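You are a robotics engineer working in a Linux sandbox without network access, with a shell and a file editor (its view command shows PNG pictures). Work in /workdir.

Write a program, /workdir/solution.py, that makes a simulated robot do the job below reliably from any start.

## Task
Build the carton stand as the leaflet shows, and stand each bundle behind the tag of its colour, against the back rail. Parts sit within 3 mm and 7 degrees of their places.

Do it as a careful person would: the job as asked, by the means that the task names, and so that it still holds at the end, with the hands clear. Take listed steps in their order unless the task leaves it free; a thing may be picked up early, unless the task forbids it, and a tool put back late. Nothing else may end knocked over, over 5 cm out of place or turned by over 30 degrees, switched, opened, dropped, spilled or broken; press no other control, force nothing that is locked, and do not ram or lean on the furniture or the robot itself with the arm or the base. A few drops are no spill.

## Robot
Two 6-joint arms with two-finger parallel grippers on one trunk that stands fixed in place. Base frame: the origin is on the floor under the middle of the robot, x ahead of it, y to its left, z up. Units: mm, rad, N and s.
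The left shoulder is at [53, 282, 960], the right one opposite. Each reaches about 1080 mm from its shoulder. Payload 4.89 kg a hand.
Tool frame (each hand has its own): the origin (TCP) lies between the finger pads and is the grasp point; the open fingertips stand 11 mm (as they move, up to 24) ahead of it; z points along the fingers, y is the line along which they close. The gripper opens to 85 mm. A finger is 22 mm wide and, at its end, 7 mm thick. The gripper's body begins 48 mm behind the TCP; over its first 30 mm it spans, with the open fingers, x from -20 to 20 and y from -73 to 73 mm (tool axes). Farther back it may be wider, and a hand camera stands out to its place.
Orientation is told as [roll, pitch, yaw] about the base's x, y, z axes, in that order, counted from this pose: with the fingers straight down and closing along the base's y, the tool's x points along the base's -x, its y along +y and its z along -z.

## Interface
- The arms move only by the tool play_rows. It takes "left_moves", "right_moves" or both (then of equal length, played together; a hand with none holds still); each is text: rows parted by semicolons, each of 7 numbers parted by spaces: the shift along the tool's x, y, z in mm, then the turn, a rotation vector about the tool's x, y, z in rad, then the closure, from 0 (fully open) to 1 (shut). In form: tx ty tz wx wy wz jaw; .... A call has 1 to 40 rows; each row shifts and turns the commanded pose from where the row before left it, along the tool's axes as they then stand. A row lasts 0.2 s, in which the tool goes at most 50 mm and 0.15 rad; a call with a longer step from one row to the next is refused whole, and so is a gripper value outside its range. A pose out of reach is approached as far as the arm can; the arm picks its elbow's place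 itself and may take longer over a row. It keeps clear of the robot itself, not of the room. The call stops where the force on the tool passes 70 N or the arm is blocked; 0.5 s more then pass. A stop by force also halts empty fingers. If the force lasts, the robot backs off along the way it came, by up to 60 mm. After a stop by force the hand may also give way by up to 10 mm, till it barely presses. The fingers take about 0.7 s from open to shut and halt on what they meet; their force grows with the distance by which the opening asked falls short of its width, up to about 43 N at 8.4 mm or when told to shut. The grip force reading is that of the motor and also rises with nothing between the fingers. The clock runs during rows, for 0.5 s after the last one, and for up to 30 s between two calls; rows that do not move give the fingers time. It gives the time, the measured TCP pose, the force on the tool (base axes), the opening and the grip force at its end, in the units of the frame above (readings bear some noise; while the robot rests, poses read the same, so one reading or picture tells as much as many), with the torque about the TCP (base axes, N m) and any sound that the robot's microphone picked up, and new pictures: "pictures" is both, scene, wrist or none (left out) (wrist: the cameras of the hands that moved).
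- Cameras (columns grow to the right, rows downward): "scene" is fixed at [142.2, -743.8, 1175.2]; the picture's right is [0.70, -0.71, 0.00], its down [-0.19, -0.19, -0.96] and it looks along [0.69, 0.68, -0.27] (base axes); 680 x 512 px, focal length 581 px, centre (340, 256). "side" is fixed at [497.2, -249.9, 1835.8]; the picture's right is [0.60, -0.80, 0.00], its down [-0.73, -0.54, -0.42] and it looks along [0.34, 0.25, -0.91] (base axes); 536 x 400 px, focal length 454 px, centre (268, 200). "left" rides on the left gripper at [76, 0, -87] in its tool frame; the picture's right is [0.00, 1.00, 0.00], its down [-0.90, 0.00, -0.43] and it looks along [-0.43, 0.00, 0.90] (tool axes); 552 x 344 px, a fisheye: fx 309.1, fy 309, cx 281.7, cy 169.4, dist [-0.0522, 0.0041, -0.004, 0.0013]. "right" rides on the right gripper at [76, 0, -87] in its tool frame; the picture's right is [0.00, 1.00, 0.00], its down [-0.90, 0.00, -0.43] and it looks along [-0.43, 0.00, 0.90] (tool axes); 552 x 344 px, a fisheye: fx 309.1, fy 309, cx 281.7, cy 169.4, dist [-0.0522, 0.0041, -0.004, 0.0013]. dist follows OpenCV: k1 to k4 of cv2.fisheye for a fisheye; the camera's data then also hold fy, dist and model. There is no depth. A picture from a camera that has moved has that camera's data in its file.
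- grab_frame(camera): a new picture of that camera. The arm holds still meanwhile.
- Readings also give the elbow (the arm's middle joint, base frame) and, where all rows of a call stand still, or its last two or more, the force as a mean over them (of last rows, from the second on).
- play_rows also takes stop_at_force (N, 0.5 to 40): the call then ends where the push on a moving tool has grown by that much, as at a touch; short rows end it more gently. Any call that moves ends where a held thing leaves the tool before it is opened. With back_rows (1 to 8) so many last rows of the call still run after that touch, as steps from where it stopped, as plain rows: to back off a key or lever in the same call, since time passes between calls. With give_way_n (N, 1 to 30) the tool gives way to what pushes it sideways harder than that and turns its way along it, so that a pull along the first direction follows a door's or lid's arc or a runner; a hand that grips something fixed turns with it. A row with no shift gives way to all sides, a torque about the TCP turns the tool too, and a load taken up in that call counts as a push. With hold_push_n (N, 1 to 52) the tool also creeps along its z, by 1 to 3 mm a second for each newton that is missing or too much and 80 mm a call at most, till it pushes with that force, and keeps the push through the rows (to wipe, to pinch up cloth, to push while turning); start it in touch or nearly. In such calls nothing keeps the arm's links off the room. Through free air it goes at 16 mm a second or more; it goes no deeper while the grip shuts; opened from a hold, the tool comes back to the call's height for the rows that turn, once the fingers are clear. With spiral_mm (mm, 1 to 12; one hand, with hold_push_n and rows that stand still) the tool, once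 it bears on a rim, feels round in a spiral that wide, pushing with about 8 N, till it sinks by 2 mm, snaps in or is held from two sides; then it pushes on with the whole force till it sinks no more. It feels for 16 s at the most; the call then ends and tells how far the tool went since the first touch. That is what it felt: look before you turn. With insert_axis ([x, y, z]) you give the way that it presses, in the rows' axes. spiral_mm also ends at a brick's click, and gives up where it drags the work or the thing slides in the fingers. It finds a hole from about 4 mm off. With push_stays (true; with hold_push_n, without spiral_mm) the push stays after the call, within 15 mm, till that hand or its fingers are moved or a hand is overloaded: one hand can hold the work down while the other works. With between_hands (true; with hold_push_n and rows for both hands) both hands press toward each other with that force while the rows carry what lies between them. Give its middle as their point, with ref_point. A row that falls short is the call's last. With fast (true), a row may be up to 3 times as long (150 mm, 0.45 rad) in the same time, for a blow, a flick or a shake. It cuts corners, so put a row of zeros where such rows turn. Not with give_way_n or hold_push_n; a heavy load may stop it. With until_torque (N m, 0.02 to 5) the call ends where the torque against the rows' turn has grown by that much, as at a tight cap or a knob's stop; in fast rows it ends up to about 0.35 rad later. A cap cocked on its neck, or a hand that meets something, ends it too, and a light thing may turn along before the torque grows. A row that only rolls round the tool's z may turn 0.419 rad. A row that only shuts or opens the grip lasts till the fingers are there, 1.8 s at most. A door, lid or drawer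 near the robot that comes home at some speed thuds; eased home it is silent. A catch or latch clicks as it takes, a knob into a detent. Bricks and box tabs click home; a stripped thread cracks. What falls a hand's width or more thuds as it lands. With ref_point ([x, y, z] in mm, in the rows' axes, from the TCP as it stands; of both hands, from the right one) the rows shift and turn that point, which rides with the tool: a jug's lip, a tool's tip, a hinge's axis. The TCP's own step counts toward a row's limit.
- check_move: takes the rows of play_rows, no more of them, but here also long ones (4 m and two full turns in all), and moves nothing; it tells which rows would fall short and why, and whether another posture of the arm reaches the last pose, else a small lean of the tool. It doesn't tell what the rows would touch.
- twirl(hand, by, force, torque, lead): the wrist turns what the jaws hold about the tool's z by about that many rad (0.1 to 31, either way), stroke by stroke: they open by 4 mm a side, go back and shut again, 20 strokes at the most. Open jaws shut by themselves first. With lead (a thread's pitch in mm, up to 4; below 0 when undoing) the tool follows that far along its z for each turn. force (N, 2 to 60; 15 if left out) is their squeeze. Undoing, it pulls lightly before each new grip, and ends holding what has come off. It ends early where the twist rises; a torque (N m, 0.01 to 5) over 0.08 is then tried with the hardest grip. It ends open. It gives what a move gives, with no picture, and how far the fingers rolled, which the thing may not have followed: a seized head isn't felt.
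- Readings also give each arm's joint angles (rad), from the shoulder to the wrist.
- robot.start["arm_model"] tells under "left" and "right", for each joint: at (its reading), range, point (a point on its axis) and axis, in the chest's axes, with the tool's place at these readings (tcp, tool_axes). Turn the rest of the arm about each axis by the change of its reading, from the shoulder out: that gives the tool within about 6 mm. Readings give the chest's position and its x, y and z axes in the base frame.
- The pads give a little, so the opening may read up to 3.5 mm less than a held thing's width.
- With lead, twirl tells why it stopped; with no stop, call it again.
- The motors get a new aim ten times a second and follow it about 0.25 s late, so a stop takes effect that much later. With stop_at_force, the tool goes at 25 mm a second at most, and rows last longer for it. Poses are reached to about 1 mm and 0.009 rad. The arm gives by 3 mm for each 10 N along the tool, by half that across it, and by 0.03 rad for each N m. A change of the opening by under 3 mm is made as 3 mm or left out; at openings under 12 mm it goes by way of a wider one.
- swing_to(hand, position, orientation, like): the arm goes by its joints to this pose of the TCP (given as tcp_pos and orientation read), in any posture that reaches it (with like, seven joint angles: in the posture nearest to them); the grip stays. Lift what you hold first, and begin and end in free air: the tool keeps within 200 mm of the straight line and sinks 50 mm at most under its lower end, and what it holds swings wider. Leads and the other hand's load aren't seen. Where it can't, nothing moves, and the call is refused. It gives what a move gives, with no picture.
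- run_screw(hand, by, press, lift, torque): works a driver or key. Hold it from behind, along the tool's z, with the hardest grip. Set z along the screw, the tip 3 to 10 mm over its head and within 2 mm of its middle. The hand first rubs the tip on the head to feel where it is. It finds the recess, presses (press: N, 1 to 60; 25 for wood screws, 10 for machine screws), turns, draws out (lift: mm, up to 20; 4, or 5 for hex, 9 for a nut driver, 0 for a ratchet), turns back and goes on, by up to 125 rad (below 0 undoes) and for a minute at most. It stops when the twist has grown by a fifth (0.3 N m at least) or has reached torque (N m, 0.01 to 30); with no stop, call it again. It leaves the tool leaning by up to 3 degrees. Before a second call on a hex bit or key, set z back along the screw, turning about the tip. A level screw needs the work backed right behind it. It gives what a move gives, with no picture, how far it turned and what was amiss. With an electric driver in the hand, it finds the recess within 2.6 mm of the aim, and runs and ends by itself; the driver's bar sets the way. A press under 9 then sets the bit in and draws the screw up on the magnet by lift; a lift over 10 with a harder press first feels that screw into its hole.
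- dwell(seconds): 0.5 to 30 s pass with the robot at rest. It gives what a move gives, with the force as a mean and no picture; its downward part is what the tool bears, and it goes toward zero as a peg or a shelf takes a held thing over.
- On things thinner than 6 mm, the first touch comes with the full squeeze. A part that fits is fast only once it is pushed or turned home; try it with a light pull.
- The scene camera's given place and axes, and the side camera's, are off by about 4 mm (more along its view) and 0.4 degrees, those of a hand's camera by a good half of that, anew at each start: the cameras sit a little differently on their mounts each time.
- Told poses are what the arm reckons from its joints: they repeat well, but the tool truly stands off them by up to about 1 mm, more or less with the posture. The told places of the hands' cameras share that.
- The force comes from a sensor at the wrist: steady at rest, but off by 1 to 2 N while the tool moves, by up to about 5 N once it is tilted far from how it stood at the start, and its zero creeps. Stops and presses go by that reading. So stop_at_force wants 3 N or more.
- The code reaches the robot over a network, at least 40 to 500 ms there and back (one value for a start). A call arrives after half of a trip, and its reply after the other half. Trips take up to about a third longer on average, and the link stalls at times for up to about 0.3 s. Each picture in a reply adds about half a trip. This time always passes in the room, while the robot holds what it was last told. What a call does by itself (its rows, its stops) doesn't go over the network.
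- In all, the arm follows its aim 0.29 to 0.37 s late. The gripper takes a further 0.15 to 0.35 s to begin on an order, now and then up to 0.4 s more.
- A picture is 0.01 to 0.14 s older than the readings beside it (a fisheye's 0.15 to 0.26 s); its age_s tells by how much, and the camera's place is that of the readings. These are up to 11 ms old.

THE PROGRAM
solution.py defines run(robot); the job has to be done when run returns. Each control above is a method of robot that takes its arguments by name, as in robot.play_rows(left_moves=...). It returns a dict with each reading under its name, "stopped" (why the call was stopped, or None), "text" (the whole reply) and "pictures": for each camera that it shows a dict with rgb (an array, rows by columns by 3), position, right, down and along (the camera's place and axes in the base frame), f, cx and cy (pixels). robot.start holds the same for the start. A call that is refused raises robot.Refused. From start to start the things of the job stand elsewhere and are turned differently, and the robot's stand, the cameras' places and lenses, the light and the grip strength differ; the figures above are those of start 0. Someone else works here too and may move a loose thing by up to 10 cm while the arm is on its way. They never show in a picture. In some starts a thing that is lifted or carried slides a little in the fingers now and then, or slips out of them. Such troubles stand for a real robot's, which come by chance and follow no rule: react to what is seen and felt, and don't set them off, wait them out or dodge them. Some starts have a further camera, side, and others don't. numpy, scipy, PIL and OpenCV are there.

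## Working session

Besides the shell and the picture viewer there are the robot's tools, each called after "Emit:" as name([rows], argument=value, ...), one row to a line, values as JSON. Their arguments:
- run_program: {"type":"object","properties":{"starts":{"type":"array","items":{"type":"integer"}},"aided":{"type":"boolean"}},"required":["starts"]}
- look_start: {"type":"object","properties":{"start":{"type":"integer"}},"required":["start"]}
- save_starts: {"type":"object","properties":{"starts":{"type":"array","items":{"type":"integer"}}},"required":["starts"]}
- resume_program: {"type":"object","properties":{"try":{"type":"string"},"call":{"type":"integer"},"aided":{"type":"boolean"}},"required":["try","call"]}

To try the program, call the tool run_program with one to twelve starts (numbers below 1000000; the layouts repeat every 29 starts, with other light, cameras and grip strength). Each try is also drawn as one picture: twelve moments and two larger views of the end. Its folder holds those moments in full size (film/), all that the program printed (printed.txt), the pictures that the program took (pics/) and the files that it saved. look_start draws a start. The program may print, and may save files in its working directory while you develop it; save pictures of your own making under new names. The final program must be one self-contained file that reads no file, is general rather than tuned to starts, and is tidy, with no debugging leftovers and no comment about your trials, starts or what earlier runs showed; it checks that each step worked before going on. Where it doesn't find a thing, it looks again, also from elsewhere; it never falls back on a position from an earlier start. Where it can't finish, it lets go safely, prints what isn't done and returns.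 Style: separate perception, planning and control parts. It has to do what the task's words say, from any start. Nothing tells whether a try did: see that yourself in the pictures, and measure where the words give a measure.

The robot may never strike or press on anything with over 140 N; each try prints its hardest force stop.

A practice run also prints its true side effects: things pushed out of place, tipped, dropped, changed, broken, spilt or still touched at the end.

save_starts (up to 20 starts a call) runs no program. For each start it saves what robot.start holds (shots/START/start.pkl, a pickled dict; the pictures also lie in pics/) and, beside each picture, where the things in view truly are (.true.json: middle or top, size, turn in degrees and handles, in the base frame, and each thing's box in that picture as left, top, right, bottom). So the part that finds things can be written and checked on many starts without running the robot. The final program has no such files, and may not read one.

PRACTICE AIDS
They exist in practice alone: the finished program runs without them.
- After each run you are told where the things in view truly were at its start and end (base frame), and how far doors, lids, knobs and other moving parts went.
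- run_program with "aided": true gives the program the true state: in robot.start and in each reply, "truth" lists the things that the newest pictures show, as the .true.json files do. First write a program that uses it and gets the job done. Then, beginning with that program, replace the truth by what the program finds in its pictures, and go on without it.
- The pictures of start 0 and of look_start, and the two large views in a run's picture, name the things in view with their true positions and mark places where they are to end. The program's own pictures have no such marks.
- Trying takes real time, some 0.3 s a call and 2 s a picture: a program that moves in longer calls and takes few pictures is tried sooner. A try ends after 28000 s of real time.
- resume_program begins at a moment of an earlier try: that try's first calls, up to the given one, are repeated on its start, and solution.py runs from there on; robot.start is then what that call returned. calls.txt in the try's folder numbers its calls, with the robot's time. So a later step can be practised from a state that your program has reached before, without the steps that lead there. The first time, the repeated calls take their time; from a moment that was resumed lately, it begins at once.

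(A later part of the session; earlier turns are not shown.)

```bash
cd /workdir; cat src/b_kit.py src/f_control.py
```

```text
# ---- The kit -------------------------------------------------------------------------
# Each part's origin is the middle of its foot, the base's the middle of its top. As built,
# x points from the tags to the back rail, y to the left and z up.

BASE_HALF, BASE_THICKNESS = 125.0, 22.0
HOLE_ROWS, HOLE_COLUMNS, HOLE_RADIUS, HOLE_DEPTH = (-20.0, 70.0), (104.0, 52.0, 0.0, -52.0, -104.0), 3.4, 20.0
SLOT_ROW, SLOT_HALF, SLOT_DEPTH = -106.0, (3.5, 17.5), 20.0
PIN_ROW, PIN_OFFSET, PIN_RADIUS, PIN_HEIGHT = 112.0, 80.0, 4.0, 18.0
HOOP_HALF_SPAN, HOOP_BAR, HOOP_BEND, WIRE_RADIUS = 45.0, 83.0, 14.0, 2.8
RAIL_SIZE, RAIL_HOLE_RADIUS = (18.0, 240.0, 28.0), 4.5
TAG_SIZE, TAG_ROUNDING, LETTER_HEIGHT = (6.0, 34.0, 50.0), 3.0, 35.0
BUNDLE_THICKNESS, BAND_AT, BAND_WIDTH = 34.0, 0.28, 22.0
BAYS = {"green": 78.0, "blue": 26.0, "orange": -26.0, "red": -78.0}
BUNDLE_SIZES = {"green": (125.0, 100.0), "blue": (145.0, 110.0), "orange": (165.0, 122.0), "red": (185.0, 136.0)}
ENTRY_DEPTH = {"hoop": HOLE_DEPTH, "rail": PIN_HEIGHT, "tag": SLOT_DEPTH, "bundle": 0.0}
HOLDER_FLOOR = 4.0  # over the board: where hoops and tags stand in their holders
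HOLDER_PIECES = {"hoop": (-58, 58, -22, 22, -HOLDER_FLOOR, 24), "tag": (-24, 24, -30, 30, -HOLDER_FLOOR, 14)}
AT_PLACE, TOLERANCE = (8.0, 10 * DEG), (2.1, 5.5 * DEG)  # how near a part is that sits at its place, and in it
TALLEST = 160.0  # nothing of the kit stands higher over the board

FLAT, WIRE, TIP = range(3)


class Shape:
    """What a part looks like: boxes for its body, and points on the edges that a camera can see."""

    def __init__(self, kind, tint, boxes):
        self.kind, self.tint, self.boxes = kind, tint, boxes
        self.faces, self.wires, self._samples = [], [], []

    def _edge(self, point, along, outward, normal=(0, 0, 0), beside=(0, 0, 0), form=FLAT, tint=None, depth=np.inf):
        """An edge point of a face with this normal, which reaches depth back from it and may go on into a face beside."""
        self._samples.append((point, along, outward, normal, beside, form, tint or self.tint, depth))

    def rectangle(self, centre, half_a, half_b, folds=(False, False), opening=False, tint=None, spacing=4.0):
        """A face of the part's tint, or an opening in one; its normal is half_a x half_b.

        folds tells, for the sides at +-half_a and +-half_b, whether the tint goes on round the corner.
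        """
        centre, normal = np.array(centre, float), unit(np.cross(half_a, half_b))
        corners = centre + np.array([half_a + half_b, half_a - half_b, -half_a - half_b, half_b - half_a])
        if not opening:
            self.faces.append((corners, normal))
        for out, along, fold in ((half_a, half_b, folds[0]), (half_b, half_a, folds[1])):
            count = max(2, round(2 * np.linalg.norm(along) / spacing))
            for side, step in itertools.product((1, -1), (np.arange(count) + 0.5) * 2 / count - 1):
                outward = side * unit(out)
                self._edge(centre + side * out + step * along, unit(along), -outward if opening else outward,
                           normal, outward * fold, tint=tint, depth=2 * np.linalg.norm(out))

    def hole(self, centre, radius, normal=Z, tint=None):
        angles = np.arange(10) * 2 * np.pi / 10
        spokes = np.outer(np.cos(angles), X) + np.outer(np.sin(angles), Y)
        for spoke in spokes:
            self._edge(centre + radius * spoke, np.cross(normal, spoke), -spoke, normal, tint=tint, depth=2 * radius)

    def block(self, centre, half, band=False, spacing=4.0):
        """A box in the part's tint; a band has no ends along x and no underside."""
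        for axis, side in ((1, 1), (1, -1), (2, 1)) if band else itertools.product(range(3), (1, -1)):
            a, b = (axis + 1) % 3, (axis + 2) % 3
            folds = tuple(not (band and k == 0) for k in (a, b))
            self.rectangle(centre + side * half[axis] * np.eye(3)[axis], side * half[a] * np.eye(3)[a],
                           half[b] * np.eye(3)[b], folds, spacing=spacing)

    def wire(self, path, spacing=4.0):
        """A round wire along the path, with round ends."""
        for a, b in zip(path, path[1:]):
            self.wires.append(np.array([a, b]))
            count = max(1, round(np.linalg.norm(b - a) / spacing))
            for side, step in itertools.product((1, -1), (np.arange(count) + 0.5) / count):
                self._edge(a + step * (b - a), side * unit(b - a), (0, 0, 0), form=WIRE)
        for end, inner in ((path[0], path[1]), (path[-1], path[-2])):
            for _ in range(3):
                self._edge(end, (0, 0, 0), unit(end - inner), form=TIP)

    def round_off(self, is_corner):
        self._samples = [sample for sample in self._samples if not is_corner(sample[0])]

    def finished(self):
        columns = [np.array(column) for column in zip(*self._samples)]
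        self.points, self.along, self.outward, self.normals, self.beside, self.forms, self.tints, self.depths = columns
        corners = self.boxes.corners().reshape(-1, 3)
        self.middle = (corners.min(0) + corners.max(0)) / 2
        return self


def standing_box(size):
    return Boxes(Z * size[2] / 2, np.array(size) / 2)


def base_shape():
    pins = [(PIN_ROW - PIN_RADIUS, PIN_ROW + PIN_RADIUS, y - PIN_RADIUS, y + PIN_RADIUS, 0, PIN_HEIGHT)
            for y in (PIN_OFFSET, -PIN_OFFSET)]
    plate = (-BASE_HALF, BASE_HALF, -BASE_HALF, BASE_HALF, -BASE_THICKNESS, 0)
    shape = Shape("base", "yellow", Boxes.spanning(plate, *pins))
    shape.rectangle((0, 0, 0), BASE_HALF * X, BASE_HALF * Y, spacing=12.0)
    for x, y in itertools.product(HOLE_ROWS, HOLE_COLUMNS):
        shape.hole(np.array([x, y, 0]), HOLE_RADIUS, tint="bright")
    for y in BAYS.values():
        shape.rectangle((SLOT_ROW, y, 0), SLOT_HALF[0] * X, SLOT_HALF[1] * Y, opening=True, tint="bright", spacing=5.0)
    return shape.finished()


def hoop_shape():
    bar, r = HOOP_BAR, WIRE_RADIUS
    half = [np.array([HOOP_HALF_SPAN, 0, 3.0])]
    for angle in np.linspace(0, np.pi / 2, 5):
        half.append(np.array([HOOP_HALF_SPAN - HOOP_BEND * (1 - np.cos(angle)), 0, bar - HOOP_BEND * (1 - np.sin(angle))]))
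    path = half + [point * [-1, 1, 1] for point in half[::-1]]
    outline = [path[0] - r * Z, path[1], path[5], path[6], path[10], path[11] - r * Z]
    shape = Shape("hoop", "dark", Boxes.joined(Boxes.bar(a, b, Y, 2 * r, 2 * r) for a, b in zip(outline, outline[1:])))
    shape.wire(path)
    return shape.finished()


def rail_shape():
    shape = Shape("rail", "grey", standing_box(RAIL_SIZE))
    shape.block(Z * RAIL_SIZE[2] / 2, np.array(RAIL_SIZE) / 2, spacing=6.0)
    for y, (z, normal) in itertools.product((PIN_OFFSET, -PIN_OFFSET), ((RAIL_SIZE[2], Z), (0, -Z))):
        shape.hole(np.array([0, y, z]), RAIL_HOLE_RADIUS, normal, tint="bright")
    return shape.finished()


def tag_shape(colour):
    shape, half = Shape("tag", colour, standing_box(TAG_SIZE)), np.array(TAG_SIZE) / 2
    shape.block(Z * half[2], half, spacing=2.0)
    shape.round_off(lambda point: (abs(point - Z * half[2]) > half - TAG_ROUNDING)[1:].all())
    return shape.finished()


def bundle_shape(colour):
    length, height = BUNDLE_SIZES[colour]
    shape = Shape("bundle", colour, standing_box((length, BUNDLE_THICKNESS, height)))
    for side in (1, -1):
        shape.block(np.array([side * BAND_AT * length, 0, height / 2]),
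                    np.array([BAND_WIDTH, BUNDLE_THICKNESS, height]) / 2, band=True)
    return shape.finished()


class Part:
    """One thing of the kit and where it was last seen."""

    def __init__(self, name, shape, places=()):
        self.name, self.shape, self.kind = name, shape, shape.kind
        self.places = places  # where the leaflet lets it go, in the base's frame
        self.pose = None
        self.seat = None  # its pose in the base's frame, while it sits in one of its places
        self.goal = None  # the place that it is being taken to
        self.picked_at = None  # its pose when it was last taken up
        self.lost_at = None  # the spot at which it went missing
        self.holder = Boxes()  # the piece of the holder that it stands or stood in

    def boxes(self):
        return self.shape.boxes.at(self.pose)

    def middle(self):
        return apply(self.pose, self.shape.middle)

    def lose(self):
        self.lost_at, self.pose, self.seat = self.middle(), None, None

    def in_place(self):
        """Whether it stands in one of its places; what has sunk right down at its holes, pins or slot can only be in them."""
        twists = [twist_between(place, self.seat) for place in self.places
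                  if self.seat is not None and close(place, self.seat, *AT_PLACE)]
        return any((twist[2] if ENTRY_DEPTH[self.kind] else np.linalg.norm(twist[:3])) < TOLERANCE[0]
                   and np.linalg.norm(twist[3:]) < TOLERANCE[1] for twist in twists)


def either_way(position):
    return [pose(position), pose(position, turn(np.pi * Z))]


def kit_parts():
    """The base, and the parts of each further step of the leaflet."""
    hole_pairs = [place for y in HOLE_COLUMNS for place in either_way((np.mean(HOLE_ROWS), y, -HOLE_DEPTH))]
    hoops = [Part(f"hoop {n + 1}", hoop_shape(), hole_pairs) for n in range(len(HOLE_COLUMNS))]
    rail = Part("back rail", rail_shape(), either_way((PIN_ROW, 0, 0)))
    tags = [Part(f"{colour} tag", tag_shape(colour), either_way((SLOT_ROW, y, -SLOT_DEPTH))) for colour, y in BAYS.items()]
    bundles = [Part(f"{colour} bundle", bundle_shape(colour),
                    either_way((PIN_ROW - (RAIL_SIZE[0] + BUNDLE_SIZES[colour][0]) / 2, y, 0)))
               for colour, y in BAYS.items()]
    return Part("base", base_shape()), hoops, rail, tags, bundles


# ======================================================================================
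# Control
# ======================================================================================

ROWS_PER_CALL = 40
BRISK, CARRYING, CAREFUL, CREEPING = 40.0, 30.0, 5.0, 2.0  # mm a row
SWING = 0.12  # rad a row
PAD_GIVE = 3.5  # the opening may read this much less than the width of what is held


class Trouble(Exception):
    """A step did not go as planned."""


def glide(a, b, stride):
    """One pose for each row on the straight way from a to b; fast ways begin and end gently."""
    distance, angle = gap_between(a, b)
    rows = max(distance / stride, angle / min(SWING, stride / 150))
    steps = np.ones(int(rows) + 1)
    if stride > CAREFUL and rows > 0.3:
        steps = np.r_[0.3, 0.7, np.ones(max(0, int(np.ceil(rows - 2)))), 0.7, 0.3]
    return [between(a, b, share) for share in np.cumsum(steps) / steps.sum()]


class Driver:
    """Plays motions on the robot and keeps the arms' state up to date from its replies."""

    def __init__(self, robot, scene):
        self.robot, self.scene, self.arms = robot, scene, scene.arms
        self.read(robot.start)
        self.aims = {hand: arm.tool for hand, arm in self.arms.items()}  # the poses that the arms were last told
        self.jaws = {hand: float(np.clip(1 - arm.gap / FULL_GAP, 0, 1)) for hand, arm in self.arms.items()}

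    def read(self, reply):
        for hand, arm in self.arms.items():
            rotation = Rotation.from_euler("xyz", reply[f"{hand}_orientation"]).as_matrix() @ FINGERS_DOWN
            arm.tool, arm.gap = pose(reply[f"{hand}_tcp_pos"], rotation), reply[f"{hand}_finger_gap"]
            arm.force = np.array(reply[f"{hand}_contact_force"])
            if arm.held:
                arm.held.pose = arm.tool @ arm.grip.in_hand

    def look(self, arm):
        picture = self.robot.grab_frame(camera=arm.hand)["pictures"][arm.hand]
        view = View(picture, arm, self.scene)
        arm.lens = view.lens
        return view

    def play(self, arm, poses, **options):
        """Plays one call that leads through the poses; gives the reply."""
        rows = []
        for a, b in zip([self.aims[arm.hand], *poses], poses):
            step = inverse(a) @ b
            rows.append(" ".join(f"{n:.5f}" for n in (*step[:3, 3], *rotvec_of(step[:3, :3]), self.jaws[arm.hand])))
        try:
            reply = self.robot.play_rows(**{f"{arm.hand}_moves": ";".join(rows)}, **options)
        except self.robot.Refused as refusal:
            raise Trouble(f"a move of the {arm.hand} arm was refused: {refusal}") from refusal
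        passed = [arm.tool, *poses]
        self.read(reply)
        self.aims[arm.hand] = arm.tool if reply["stopped"] else poses[-1]
        for each in self.arms.values():
            self.check_hold(each, passed if each is arm else [each.tool])
        return reply

    @staticmethod
    def check_hold(arm, passed):
        """Takes the part as lost if the fingers have closed on nothing; it fell a few rows before the arm stopped."""
        part = arm.held
        if part and arm.gap < arm.grip.width - PAD_GIVE:
            last = np.argmin([gap_between(tool, arm.tool)[0] for tool in passed])
            part.pose, arm.held = passed[max(0, last - 4)] @ arm.grip.in_hand, None
            part.lose()
            raise Trouble(f"the {part.name} slipped out of the {arm.hand} hand")

    def move(self, arm, legs, guard=None):
        """Goes straight to each (pose, stride) in turn; gives why the arm stopped short, or None.

        With a guard, in N, it stops at a touch of that force.
        """
        poses = [self.aims[arm.hand]]
        for corner, stride in legs:
            poses += glide(poses[-1], corner, stride)
        poses = [*poses[1:], poses[-1]]
        for first in range(0, len(poses), ROWS_PER_CALL):
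            options = {"stop_at_force": guard} if guard else {}
            stopped = self.play(arm, poses[first:first + ROWS_PER_CALL], **options)["stopped"]
            if stopped:
                return stopped
        return None

    def travel(self, arm, corners):
        """Moves through free air and trues the told pose by where the arm came to rest; gives why it stopped short."""
        stopped = self.move(arm, [(corner, CARRYING if arm.held else BRISK) for corner in corners])
        distance, angle = gap_between(self.aims[arm.hand], arm.tool)
        self.aims[arm.hand] = between(self.aims[arm.hand], arm.tool, 1.0 if distance > 2 or angle > 0.015 else 0.4)
        return stopped

    def set_gap(self, arm, gap):
        self.jaws[arm.hand] = float(np.clip(1 - gap / FULL_GAP, 0, 1))
        self.play(arm, [self.aims[arm.hand]] * 3)

    def feel_for_hole(self, arm):
        """Presses the held part down and feels round until it sinks in."""
        down = arm.tool[:3, :3].T @ -Z
        self.play(arm, [self.aims[arm.hand]] * 3, hold_push_n=10, spiral_mm=4, insert_axis=down.tolist())
        self.aims[arm.hand] = arm.tool
```

```bash
cd /workdir; sed -n 1,300p src/e_planning.py
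```

```text
# ======================================================================================
# Planning
# ======================================================================================

REACH = 814.0  # the longest stretch that the arm is sent to
CLEAR, SNUG = 10.0, 1.5  # the room kept while travelling, and the least room on a straight way in or out
SLIDE, SAG = 4.0, 22.0  # by so much a load may have slid in the fingers unseen: to any side, and farther down
HANDS_APART, LINKS_APART = 12.0, 32.0  # the least room between the two grippers, and round the other arm's links
PAD_HALF, PAD_THICKNESS = 11.0, 7.5  # a grip's point lies in the middle of the pads' last 22 mm
SKIM = 1.7  # the room between the fingertips and the level of a part's underside
SIGHT = turn(-13 * DEG * Y) @ Z  # the middle of what the camera sees past the fingers, in tool axes


def in_reach(hand, tool, spare=0.0):
    stand = posture(hand, tool)
    return 330 < stand.stretch < REACH - spare and stand.bend > 0.5 + spare / 100 and abs(stand.roll) < 3.0 - spare / 50


class Space:
    """The room that one arm has among the things that it must not touch, and beside the other arm."""

    def __init__(self, hand, *solids, other_arm=Boxes()):
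        self.hand, self.solids, self.other_arm = hand, Boxes.joined(solids), other_arm

    def rooms(self, tool, gap, load=Boxes()):
        if not in_reach(self.hand, tool):
            return np.full(2, -np.inf)
        body = Boxes.joined([body_boxes(self.hand, tool, gap), load.at(tool)])
        return np.array([body.distance_to(self.solids), body.distance_to(self.other_arm)])

    def room(self, tool, gap, load=Boxes()):
        return self.rooms(tool, gap, load).min()


def berth(hand, tool, gap, margin):
    """The room that the other arm leaves round this one."""
    return Boxes.joined([gripper_boxes(round(gap)).at(tool).grown(margin), arm_boxes(hand, tool).grown(LINKS_APART)])


def space_of(scene, arm):
    """The arm's space as things stand now."""
    other = scene.other(arm)
    return Space(arm.hand, scene.solids(without=[arm.held]), scene.fence, other_arm=berth(other.hand, other.tool, other.gap, CLEAR))


# ---- Paths ---------------------------------------------------------------------------

def rest_pose(scene, hand):
    return pose((440, SHOULDERS[hand][1], scene.level + TALLEST + 120), FINGERS_DOWN)


def raised(hand, tool, height, axes=(1, 1, 0)):
    """The pose lifted to this height, and drawn in along these axes as far as the arm's reach asks."""
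    tool = shifted(tool, max(0, height - tool[2, 3]) * Z)
    inward = unit((SHOULDERS[hand] - tool[:3, 3]) * axes)
    drawn = (shifted(tool, distance * inward) for distance in range(0, 200, 4))
    return next((at for at in drawn if posture(hand, at).stretch < REACH - 3), tool)


def unwound(hand, a, b):
    """Poses after a, up to b, between which the last joint keeps within its range."""
    first, last = posture(hand, a).roll, posture(hand, b).roll
    if max(abs(last - first), gap_between(a, b)[1]) < 2.6:
        return [b]
    middle = pose((a[:3, 3] + b[:3, 3]) / 2, frame(a[:3, 1], a[:3, 2] + b[:3, 2]))
    return [middle @ pose(rotation=turn(((first + last) / 2 - posture(hand, middle).roll) * Z)), b]


def passable(space, corners, gap, load, clear=CLEAR - 1, sag=0.0):
    """Whether the straight ways between the poses keep clear, also if the load sags; close to an end they may be as tight."""
    ends = [(tool[:3, 3], np.maximum(space.rooms(tool, gap, load), (-6, -40)) - 1) for tool in (corners[0], corners[-1])]
    samples = [(a, b, share) for a, b in zip(corners, corners[1:])
               for share in np.linspace(0, 1, int(max(np.divide(gap_between(a, b), (10, 0.06)))) + 2)[1:]]
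    for a, b, share in itertools.chain(*(samples[first::6] for first in (0, 3, 1, 4, 2, 5))):
        tool = between(a, b, share)
        needed = np.min([rooms + 0.1 * np.linalg.norm(tool[:3, 3] - end) for end, rooms in ends], 0)
        if (space.rooms(tool, gap, load) < np.minimum(needed, clear)).any():
            return False
        lowered = min(sag, *(np.linalg.norm(tool[:2, 3] - end[:2]) for end, _ in ends))
        if lowered > CLEAR / 2 and load.at(shifted(tool, -lowered * Z)).distance_to(space.solids) < 0:
            return False
    return True


def leading_through(hand, corners):
    return [corners[0]] + [tool for a, b in zip(corners, corners[1:]) for tool in unwound(hand, a, b)]


def plain_route(space, start, goal, gap, load):
    """The straight way, or the lowest clear way up, across and down, with less room if need be; or None."""
    ways = [[]]
    for rise, axes in itertools.product(range(20, 240, 15), ((1, 0, 0), (1, 1, 0), (0, 1, 0))):
        way = [raised(space.hand, end, min(start[2, 3], goal[2, 3]) + rise, axes) for end in (start, goal)]
        ways += [way] if not np.array_equal(way, ways[-1]) else []
    rooms = [(CLEAR - 1, sag) for sag in ((SAG, SAG * 2 / 3, 0) if len(load.centres) else (0,))] + [(CLEAR / 2, 0)]
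    for room, way in itertools.product(rooms, ways):
        corners = leading_through(space.hand, [start, *way, goal])
        if passable(space, corners, gap, load, *room):
            return corners
    return None


def winding_route(space, start, goal, gap, load):
    """Grows clear ways from both ends, mostly upward and toward the robot, until two meet; a load stays over the bench."""
    chance, front = np.random.default_rng(0), min(start[0, 3], goal[0, 3]) - 70 if len(load.centres) else 0
    trees = [[start]], [[goal]]
    for attempt in range(500):
        own, other = trees[attempt % 2], trees[1 - attempt % 2]
        way = own[chance.integers(len(own))]
        step = nudged(way[-1], chance.normal((-30, 0, 25, 0, 0, 0), (45, 45, 30, 0.12, 0.12, 0.2)) * chance.uniform(0.3, 1.5))
        if step[0, 3] < front or space.room(step, gap, load) < CLEAR or not passable(space, [way[-1], step], gap, load):
            continue
        own.append(way + [step])
        nearest = min(other, key=lambda way: np.linalg.norm((way[-1] - step)[:3, 3]))
        link = leading_through(space.hand, [step, nearest[-1]])
        if passable(space, link, gap, load):
            corners = way + link + nearest[-2::-1]
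            return corners[::-1] if attempt % 2 else corners
    return None


def in_the_way(scene, arm, tools):
    """Whether the other arm stands too close to any of these poses of the arm's tool."""
    return any(space_of(scene, arm).rooms(tool, FULL_GAP)[1] < CLEAR for tool in tools)


def route(scene, arm, goals, finder):
    """The corners of a clear way to the first of the goals that the finder gets to, or None."""
    space, load = space_of(scene, arm), arm.load().grown(SLIDE)
    for goal in goals:
        corners = space.room(goal, arm.gap, load) > 0 and finder(space, arm.tool, goal, arm.gap, load)
        if corners:
            return corners[1:]
    return None


def way_out(space, tool, direction, gap, least, load=None):
    """The tightest spot on the straight way out from the pose, and the pose at which all comes free."""
    tightest = np.inf
    for distance in range(0, 200, 10):
        at = shifted(tool, distance * direction)
        room = space.room(at, gap)
        tightest = min(tightest, room)
        if tightest < least:
            break
        if (distance >= 50 and room >= CLEAR) if load is None else space.room(at, gap, load) >= CLEAR:
            return tightest, at
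    return -np.inf, None


# ---- Grips ---------------------------------------------------------------------------

# The fingers come along down, close along axis and may reach as far as ahead past the point.
Site = namedtuple("Site", "point axis down width ahead cost")
# How far in from a face the pads' middle may lie, and what that costs.
GRIP_DEPTHS = {"tag": {9: 0, 3: 10, -3: 20}, "rail": {7: 0, -1: 8, -7: 20}, "bundle": {13: 0, 7: 1.5}}


def hoop_sites():
    """On the bar, best in its middle and from above, or else on a leg; square to the wire, which turns flat to the pads."""
    spots = [((x, 0, HOOP_BAR), X, -Z, (x / 15) ** 2) for x in (0, 15, -15)]
    spots += [((side * HOOP_HALF_SPAN, 0, z), Z, -side * X, 5 + abs(z - 56) / 16) for side in (1, -1) for z in (20, 40, 56)]
    for (point, wire, down, cost), quarter in itertools.product(spots, (-1, 0, 1)):
        rolling = turn(quarter * np.pi / 2 * wire)
        yield Site(np.array(point), rolling @ Y, rolling @ down, 6.0, np.inf, cost)
        if quarter:
            yield Site(np.array(point), rolling @ Y, rolling @ down, 6.0, WIRE_RADIUS - SKIM, cost + 4)


def block_sites(shape):
    """Across each side that is narrow enough, from each face; best across the narrowest, in the middle."""
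    half = shape.boxes.halves[0]
    for (closing, coming, along), side in itertools.product(itertools.permutations(range(3)), (1, -1)):
        axis, down, aside, width = np.eye(3)[closing], side * np.eye(3)[coming], np.eye(3)[along], 2 * half[closing]
        steps = int(max(half[along] - PAD_HALF, 0) / 13)
        offsets = {13 * step: (step / (2 if shape.kind == "bundle" else 4)) ** 2 for step in range(-steps, steps + 1)}
        offsets |= {end * (half[along] - 4): 12 for end in (1, -1) if shape.kind == "tag" and half[along] > PAD_HALF}
        depths = {half[coming]: 0} if half[coming] < PAD_HALF / 2 else GRIP_DEPTHS[shape.kind]
        for offset, depth in itertools.product(offsets, depths) if width < FULL_GAP - 20 else ():
            cost = offsets[offset] + depths[depth] + 3 * (half[closing] > half.min()) + 3 * (down[2] > -1)
            depth = min(depth, half[coming])
            yield Site(shape.middle + offset * aside - (half[coming] - depth) * down, axis, down, width,
                       2 * half[coming] - depth - SKIM, cost)


@lru_cache(maxsize=None)
def grips(shape):
    """Each site with the fingers at each slant, and the camera on either side of them."""
    found = []
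    for site, slant in itertools.product(hoop_sites() if shape.wires else block_sites(shape), np.arange(-60, 61, 10) * DEG):
        pointing, skims = turn(slant * site.axis) @ site.down, site.ahead < 3
        too_deep = max(0, PAD_HALF * (np.cos(slant) + abs(np.sin(slant))) - site.ahead)
        position = site.point - (fingertip(site.width) - PAD_HALF) * pointing - too_deep * site.down
        found += [Grip(inverse(pose(position, frame(side * site.axis, pointing))), site.width,
                       pose(site.point, frame(site.axis, site.down)), skims, site.cost + 8 * skims * abs(slant))
                  for side in (1, -1)]
    return found


def tool_for(grip, where):
    """The tool's pose when it has this grip on a part at this pose."""
    return where @ inverse(grip.in_hand)


# ---- Moving one part -----------------------------------------------------------------

# free is where the opened gripper is clear of the part, lifted where the held part is clear of all else.
Access = namedtuple("Access", "room opening free lifted")
Pick = namedtuple("Pick", "cost part hand grip access place")
Put = namedtuple("Put", "cost part hand grip access place drop_off")
Pass = namedtuple("Pass", "cost part hand grip access meeting release")
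# hand takes the tilted part; the other hand comes from above, meets it at touch and raises it along arc.
Tip = namedtuple("Tip", "cost part hand grip access place above touch arc tilted")

EASY = 10.0  # the cost of a plan that is not worth bettering
TIP_INSET, TIP_TILT = 7.0, 38 * DEG  # from a bundle's edge to the finger that tips it; the tilt up to which its foot holds
TIP_GIVE = 2.08e-6  # the arm's give under a tipped bundle, which grows with its face's area and with its height
SLANTED_WAYS = [unit(np.array([np.cos(heading), np.sin(heading), rise]))
                for rise in (1.0, 0.25) for heading in np.arange(8) * np.pi / 4]


def approach(space, body, tool, width, least):
    """The roomiest opening and straight way with which the empty gripper gets round the body, or None."""
    beside, best = Space(space.hand, space.solids, body, other_arm=space.other_arm), None
    for margin, direction in itertools.product((9, 5.5, 3.5, 2.5), (-tool[:3, 2], Z)):
        if best is None or margin > best.room + 0.3:
            room, free = way_out(beside, tool, direction, width + 2 * margin, least)
            if free is not None and (best is None or room > best.room):
                best = Access(room, width + 2 * margin, free, tool)
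    return best


def leaning_drop_offs(part, place):
    """Where the rail or a tag may be let go, each with a cost, if no arm can hold it upright in its place.

    It leans, entered only as far as its play allows; let go, it slides home.
    """
    axes = {"rail": (Y,), "tag": (X, Y)}.get(part.kind, ())
    for lean, side, axis in itertools.product((4, 6, 8, 10, 12, 14), (1, -1), axes):
        entered = min(8.0, 0.8 / np.tan(lean * DEG)) * Z
        leaning = pose(entered / 2, turn(side * lean * DEG * axis)) @ pose(-entered / 2)
        yield shifted(place, ENTRY_DEPTH[part.kind] * Z - entered) @ leaning, lean


def resting_poses(scene, part, lying):
    """Poses in which the part could be laid down on the base or the board, the same side up as in this one; roomiest first."""
    shape, base, rated = part.shape, scene.base, []
    lying = pose(rotation=resting(shape, lying, 0)[:3, :3]) @ pose(-shape.middle)
    round_base = Boxes.joined([scene.solids(without=[part, base]), base.boxes().only(slice(1, None))])
    round_board = scene.solids(without=[part])
    for x, y, heading in itertools.product(*(np.arange(*ends, 20) for ends in scene.spread.T), np.arange(0, 360, 30) * DEG):
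        where = pose((x, y, 0), turn(heading * Z)) @ lying
        corners = shape.boxes.at(where).corners().reshape(-1, 3)
        if (np.clip(corners[:, :2], *scene.spread) == corners[:, :2]).all():
            on_base = abs(apply(inverse(base.pose), corners)[:, :2]).max() < BASE_HALF
            where[2, 3] += scene.level + on_base * BASE_THICKNESS - corners[:, 2].min()
            room = shape.boxes.at(where).distance_to(round_base if on_base else round_board, enough=70)
            rated += [(np.hypot(x - base.pose[0, 3], y) / 10 + 30 * (not on_base) - room, where)] if room > CLEAR else []
    return [where for _, where in sorted(rated, key=lambda pair: pair[0])]


def tipping_arcs(part):
    """The ways to raise one side of a bundle that lies flat, too wide for the jaws: a cost, the tool's poses and the bundle's.

    A corner of the shut fingers presses on it close to a long edge and rolls it up over the edge beneath.
    """
    _, thickness, height = 2 * part.shape.boxes.halves[0]
    up = part.pose[:3, 1] * np.sign(part.pose[2, 1])
    for side, slant, lean in itertools.product((1, -1), (24, 0, -20), (0, 20, -20, 40, -40)):
        outward, corner = side * part.pose[:3, 2], np.array([-PAD_HALF, PAD_THICKNESS * np.sign(lean), fingertip(0)])
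        edge = pose(part.middle() + (height * outward - thickness * up) / 2, frame(np.cross(up, outward), up))
        first, tools, bodies = -np.arcsin(outward[2]), [], []
        level = edge @ pose(rotation=turn(-first * Y))
        for tilt in np.linspace(first, TIP_TILT, 7):
            rolled = level @ pose(rotation=turn(tilt * Y))
            rotation = level[:3, :3] @ turn(min(tilt, slant * DEG) * Y) @ turn(lean * DEG * X) @ np.diag([1, -1, -1])
            tools.append(pose(apply(rolled, (-TIP_INSET, 0, thickness)) - rotation @ corner, rotation))
            bodies.append(rolled @ inverse(edge) @ part.pose)
        if -2 * DEG < first < TIP_TILT:
            yield abs(lean) * DEG, tools, bodies


def pressed(part, tools, bodies):
    """A tipping arc sunk by as much as the arm has to give: hard at first, gently once the bundle's foot might slip out."""
    length, _, height = 2 * part.shape.boxes.halves[0]
    bearing = TIP_GIVE * length * height ** 2
    tilts = [np.arccos(min(1, abs(body[2, 1]))) for body in bodies]
    depths = np.interp(tilts, (12 * DEG, 30 * DEG, TIP_TILT), (4.5 + 1.5 * bearing, 1.5 + bearing, 0.8 + 0.8 * bearing))
    return [shifted(tool, -depth * Z) for tool, depth in zip(tools, depths)]


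class Mover:
    """Plans the next move of one part, as things stand."""

    def __init__(self, scene, part):
        self.scene, self.part, self.holder, self.places = scene, part, scene.holder_of(part), free_places(scene, part)
        self.upright = [(place, place, n // 2 / 4) for n, place in enumerate(self.places)]
        self.aslant = [(place, *drop_off) for place in self.places for drop_off in leaning_drop_offs(part, place)]
        parked = [berth(hand, rest_pose(scene, hand), FULL_GAP, 2 * CLEAR) for hand in HANDS]
        self.spaces = {hand: Space(hand, scene.solids(without=[part]), scene.fence, other_arm=other)
```

```bash
cd /workdir; sed -n 300,576p src/e_planning.py
```

```text
        self.spaces = {hand: Space(hand, scene.solids(without=[part]), scene.fence, other_arm=other)
                       for hand, other in zip(HANDS, parked[::-1])}
        self.neighbours = Boxes.joined(other.boxes() for other in scene.located() if other not in (part, scene.base))

    def strain(self, hand, tool):
        """A cost for how awkward a pose is for the arm."""
        if tool[2, 2] > -0.35 or not in_reach(hand, tool, spare=0 if self.holder else 4):
            return np.inf
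        stand = posture(hand, tool)
        return (4 * (1 + tool[2, 2]) + max(0, stand.stretch - 780) / 30 + (stand.roll / np.pi) ** 2
                + self.scene.aversion(hand, tool))

    def holds(self, where):
        """The (cost, hand, grip) that reach the part at this pose, cheapest first."""
        options = ((grip.cost + self.strain(hand, tool_for(grip, where)), hand, grip)
                   for grip in grips(self.part.shape) for hand in HANDS)
        return sorted((option for option in options if option[0] < np.inf), key=lambda option: option[0])

    def snags(self, body, shift):
        """Whether the part would catch on another as it is shifted."""
        gaps = [body.at(pose(share * shift)).distance_to(self.neighbours)
                for share in np.linspace(0, 1, int(np.linalg.norm(shift) / 3) + 2)]
        return min(gaps) < min(gaps[0], 0) - 2.5

    def access(self, hand, grip, where, ways=(Z,), leaving=False):
        """How the gripper gets to and from the part at this pose, empty and holding it, or None.

        Empty fingers that are only leaving may brush what stands beside them.
        """
        space, tool, boxes = self.spaces[hand], tool_for(grip, where), self.part.shape.boxes
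        least = -SNUG if self.holder and hand == self.holder.hand else -0.5 if grip.skims else SNUG
        for way in ways if space.room(tool, grip.width) >= least else ():
            room, lifted = way_out(space, tool, way, grip.width, least, boxes.at(grip.in_hand).grown(SLIDE))
            if lifted is not None and not self.snags(boxes.at(where), (lifted - tool)[:3, 3]):
                empty = approach(space, boxes.at(where), tool, grip.width, min(least, 0) if leaving else least)
                return empty and empty._replace(room=min(room, empty.room), lifted=lifted)
        return None

    def pick(self, cost, hand, grip, place):
        sunk = self.part.seat is not None or holder_at(self.scene, self.part, self.part.pose)
        access = self.access(hand, grip, self.part.pose, [Z] if sunk else [Z, *SLANTED_WAYS])
        return access and Pick(cost + 12 / max(access.room, 1), self.part, hand, grip, access, place)

    def put(self, cost, hand, grip, place, drop_off):
        where = self.scene.base.pose @ drop_off
        if self.part.shape.boxes.at(where).distance_to(self.neighbours) < -2.5:
            return None
        access = self.access(hand, grip, where, leaving=True)
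        return access and Put(cost + 12 / max(access.room, 1), self.part, hand, grip, access, place, drop_off)

    def direct(self, drop_offs):
        """The best Pick, or Put for a part in hand, by which one hand takes it to a (place, drop-off, cost); or None."""
        base, options, plans = self.scene.base.pose, [], []
        holds = [(0, self.holder.hand, self.holder.grip)] if self.holder else self.holds(self.part.pose)
        for place, drop_off, extra in drop_offs:
            extra += gap_between(self.part.pose, base @ place)[1]
            options += [(cost + extra + self.strain(hand, tool_for(grip, base @ drop_off)), hand, grip, place, drop_off)
                        for cost, hand, grip in holds]
        for cost, hand, grip, place, drop_off in sorted(options, key=lambda option: option[0]):
            if cost == np.inf or len(plans) >= 12 or any(cost + 2.5 > plan.cost for plan in plans):
                break
            if self.holder or self.spaces[hand].room(tool_for(grip, self.part.pose), grip.width) > -SNUG:
                plan = self.put(cost, hand, grip, place, drop_off)
                plan = self.pick(plan.cost, hand, grip, place) if plan and not self.holder else plan
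                plans += [plan] if plan else []
        return min(plans, key=lambda plan: plan.cost, default=None)

    def to_first_place(self):
        return self.direct(self.upright[:2])

    def to_other_place(self):
        return self.direct(self.upright[2:])

    def leaning(self):
        return self.direct(self.aslant)

    @cached_property
    def givers(self):
        """The best Picks of each hand, whatever may follow; for a part in hand, the grip as it is."""
        if self.holder:
            return [Pick(0, self.part, self.holder.hand, self.holder.grip, None, None)]
        holds = self.holds(self.part.pose)
        return sorted((pick for hand in HANDS for pick in itertools.islice(
            filter(None, (self.pick(*hold, self.places[0]) for hold in holds if hold[1] == hand)), 50)), key=lambda pick: pick.cost)

    @cached_property
    def takers(self):
        """The best Puts of each hand, each with another grip, however the part may get into that grip."""
        puts = {hand: {} for hand in HANDS}
        for drop_offs in (self.upright, self.aslant):
            options = [(cost + extra, hand, grip, place, drop_off) for place, drop_off, extra in drop_offs
                       for cost, hand, grip in self.holds(self.scene.base.pose @ drop_off)]
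            for cost, hand, grip, place, drop_off in sorted(options, key=lambda option: option[0]):
                if len(puts[hand]) < 40 and id(grip) not in puts[hand]:
                    put = self.put(cost, hand, grip, place, drop_off)
                    puts[hand].update({id(grip): put} if put else {})
            if sum(map(len, puts.values())) >= 10:
                break
        return [put for own in puts.values() for put in own.values()]

    def meeting(self, giver, taker):
        """The Pass between the hands and grips of these two plans, low over the base's near side; or None."""
        scene, boxes, pair = self.scene, self.part.shape.boxes, (giver, taker)
        tools = [inverse(each.grip.in_hand) for each in pair]
        grippers = [gripper_boxes(round(each.grip.width + 11)).at(tool) for each, tool in zip(pair, tools)]
        if tools[0][:3, 2] @ tools[1][:3, 2] < -0.55 or grippers[0].distance_to(grippers[1]) < HANDS_APART + SNUG:
            return None
        leftward = np.subtract(*(apply(tool, -WRIST_TO_TCP * Z) for tool in tools)) * (1 if giver.hand == "left" else -1)
        level = FINGERS_DOWN @ frame(leftward, tools[0][:3, 2] + tools[1][:3, 2]).T
        options = []
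        for back, height, yaw, pitch in itertools.product((50, 95, 140), (110, 160, 230), (0, 25, -25), (0, 20)):
            spot = (scene.base.pose[0, 3] - back, scene.base.pose[1, 3] / 2, scene.level + height)
            where = pose(spot, turn(yaw * DEG * Z) @ turn(-pitch * DEG * Y) @ level) @ pose(-self.part.shape.middle)
            strain = sum(self.strain(each.hand, where @ tool) for each, tool in zip(pair, tools))
            options.append(((back + height) / 40 + strain, where))
        for cost, where in sorted(options, key=lambda option: option[0]):
            load = boxes.at(giver.grip.in_hand)
            if cost == np.inf or self.spaces[giver.hand].room(where @ tools[0], giver.grip.width, load) < 2 * CLEAR:
                continue
            ways = []
            for each, other in (pair, pair[::-1]):
                beside = berth(other.hand, tool_for(other.grip, where), other.grip.width, HANDS_APART / 2)
                space = Space(each.hand, self.spaces[each.hand].solids, other_arm=beside)
                ways.append(approach(space, boxes.at(where), tool_for(each.grip, where), each.grip.width, 5))
            if all(ways):
                return Pass(cost, self.part, taker.hand, taker.grip, ways[1], where, ways[0])
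        return None

    def by_both_hands(self):
        """The Pick, or the Pass for a part in hand, by which it gets to a place through both hands; or None."""
        pairs = [(giver, taker) for giver in self.givers for taker in self.takers if giver.hand != taker.hand]
        for giver, taker in sorted(pairs, key=lambda pair: pair[0].cost + pair[1].cost):
            plan = self.meeting(giver, taker)
            if plan:
                return plan if self.holder else giver._replace(place=taker.place)
        return None

    def aside(self):
        """The Pick, or Put for a part in hand, by which it is laid down in the open, best where one hand can finish; or None."""
        def gets_at(plan, where):
            return self.strain(plan.hand, tool_for(plan.grip, where)) < SHUNNED and self.access(plan.hand, plan.grip, where)

        plans = []
        for where in resting_poses(self.scene, self.part, self.part.picked_at if self.holder else self.part.pose)[:120]:
            giver, spot = next((giver for giver in self.givers if gets_at(giver, where)), None), inverse(self.scene.base.pose) @ where
            if giver:
                plans.append(self.put(0, giver.hand, giver.grip, spot, spot) if self.holder else giver)
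                if any(gets_at(taker, where) for taker in self.takers):
                    return plans[-1]
        return plans[0] if plans else None

    def tipping(self):
        """The Tip by which one hand raises a bundle that lies flat and the other takes it; or None."""
        part, options = self.part, []
        if self.holder or part.kind != "bundle" or abs(part.pose[2, 1]) < 0.5:
            return None
        solids, boxes = self.scene.solids(without=[part]), part.shape.boxes
        for (cost, tools, bodies), hand in itertools.product(tipping_arcs(part), HANDS):
            cost += max(self.strain(hand, tool) for tool in tools)
            if cost < np.inf and min(self.spaces[hand].room(tool, 0) for tool in tools) > SNUG:
                gaps = [boxes.at(body).distance_to(solids) for body in bodies]
                options += [(cost, hand, tools, bodies)] if min(gaps) > min(gaps[0], 0) - 2 else []
        for cost, hand, tools, bodies in sorted(options, key=lambda option: option[0]):
            above = way_out(Space(hand, self.spaces[hand].solids, boxes.at(part.pose)), tools[0], -tools[0][:3, 2], 0, -np.inf)[1]
            beside, tilted = berth(hand, tools[-1], 0, HANDS_APART / 2), bodies[-1]
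            for extra, taker, grip in self.holds(tilted) if above is not None else ():
                space, tool = Space(taker, self.spaces[taker].solids, other_arm=beside), tool_for(grip, tilted)
                if taker != hand and space.room(tool, grip.width + 10) > 4:
                    access, alone = approach(space, boxes.at(tilted), tool, grip.width, 4), self.access(taker, grip, tilted)
                    if access and alone:
                        return Tip(cost + extra, part, taker, grip, access._replace(lifted=alone.lifted), self.places[0],
                                   above, tools[0], pressed(part, tools, bodies), tilted)
        return None

    def back(self):
        """The Put that returns the part in hand to where it was taken from, or None."""
        origin = self.holder and inverse(self.scene.base.pose) @ self.part.picked_at
        return self.holder and self.direct([(origin, origin, 0)])


def free_places(scene, part):
    """The places left for the part: first the one that it was meant for, or else the farthest from it and the robot."""
    taken = [other.seat for other in scene.seated() if other.kind == part.kind and other is not part]
    places = [place for place in part.places if all(abs((place - seat)[1, 3]) > 20 for seat in taken)]
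    if part.goal is None:
        return sorted(places, key=lambda place: -sum(gap_between(scene.base.pose @ place, end)[0] for end in (part.pose, pose())))
    return sorted(places, key=lambda place: round(abs((place - part.goal)[1, 3])))


def parts_due(scene):
    """The part in hand, or else the parts that the leaflet's next step still lacks."""
    held = [arm.held for arm in scene.arms.values() if arm.held]
    nearest_first = sorted(scene.hoops, key=lambda hoop: gap_between(hoop.pose, scene.base.pose)[0])
    for step in (held, nearest_first, [scene.rail], scene.tags, scene.bundles):
        due = [part for part in step if not part.in_place()]
        if due:
            return due
    return []


def next_move(scene, due):
    """A move for one of these parts by the simplest means that there is, first for those that were handled; or None."""
    movers = [Mover(scene, part) for part in due]
    groups = [[mover] for mover in movers if mover.part.picked_at is not None]
    groups.append([mover for mover in movers if mover.part.picked_at is None])
    means = (Mover.to_first_place, Mover.to_other_place, Mover.leaning, Mover.by_both_hands, Mover.aside, Mover.tipping, Mover.back)
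    for group, plan_for in itertools.product(groups, means):
        plans = []
        for plan in filter(None, map(plan_for, group)):
            plans.append(plan)
            if plan.cost < EASY:
                break
        if plans:
            return min(plans, key=lambda plan: plan.cost)
    return None


# ---- Viewpoints ----------------------------------------------------------------------

def viewpoints(hand, target, distances):
    turns = itertools.product(range(-180, 180, 30), range(-45, 61, 15), (-30, 0, 30))
    for (yaw, pitch, lean), distance in itertools.product(turns, distances):
        rotation = turn(yaw * DEG * Z) @ turn(-pitch * DEG * Y) @ turn(lean * DEG * X) @ FINGERS_DOWN
        tool = pose(target - rotation @ (CAMERA_ON_TOOL[:3, 3] + distance * SIGHT), rotation)
        if tool[2, 2] < -0.45 and in_reach(hand, tool, spare=10):
            yield tool


def best_viewpoints(scene, space, arm, candidates, badness):
    """The few best of the tool's poses by their badness and the way there, best first."""
    def travel(tool):
        rolled = posture(arm.hand, tool).roll - posture(arm.hand, arm.tool).roll
        return np.linalg.norm((tool - arm.tool)[:3, 3]) / 400 + np.linalg.norm((tool - arm.tool)[:3, 2]) + abs(rolled) / 3

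    rated = []
    for cost, tool in sorted(((travel(tool), tool) for tool in candidates), key=lambda pair: pair[0]):
        if len(rated) >= 8 and cost + 0.6 > min(total for total, _ in rated):
            break
        if space.room(tool, arm.gap) >= 2 * CLEAR:
            rated.append((cost + badness(tool) + scene.aversion(arm.hand, tool), tool))
    return [tool for _, tool in sorted(rated, key=lambda pair: pair[0])[:8]]


def knowledge(arm, tool, shape, where, blockers):
    """What a picture from this pose of the tool would tell of the shape's pose, as a normal matrix."""
    hiding = Boxes.joined([blockers, body_boxes(arm.hand, tool, arm.gap, with_camera=False)])
    rows = lever(outline(arm.lens, tool @ CAMERA_ON_TOOL, shape, where, hiding), pose(where[:3, 3]))
    return rows.T @ rows


def doubt(normal, leeway):
    """How far off, in mm, a pose would be that is known this well."""
    variances = np.diag(np.linalg.inv(normal + np.diag(leeway ** -2.0)))
    return np.sqrt(variances @ [1, 1, 1, 40 ** 2, 40 ** 2, 40 ** 2])


def watching_poses(scene, watcher, part, passing):
    """Poses from which the free hand sees both the base and the part, best first.

    They leave the other hand room to go through the passing poses.
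    """
    worker, base = scene.other(watcher), scene.base
    swept = [berth(worker.hand, tool, worker.gap, CLEAR) for tool in (worker.tool, *passing)]
    space = Space(watcher.hand, scene.solids(), scene.fence, *swept)
    before_part = Boxes.joined([scene.solids(without=[part]), worker.boxes()])
    before_base = Boxes.joined([scene.solids(without=[base]), worker.boxes()])
    own = knowledge(worker, worker.tool, part.shape, part.pose, scene.solids(without=[part]))

    def badness(tool):
        of_part = knowledge(watcher, tool, part.shape, part.pose, before_part)
        of_base = knowledge(watcher, tool, base.shape, base.pose, before_base)
        return 4 * doubt(own + of_part, FREE) + doubt(of_part, FREE) + 4 * doubt(of_base, RESTING)

    target = apply(part.pose, part.shape.middle / 2)
    return best_viewpoints(scene, space, watcher, [watcher.tool, *viewpoints(watcher.hand, target, (200, 260, 330))], badness)
```

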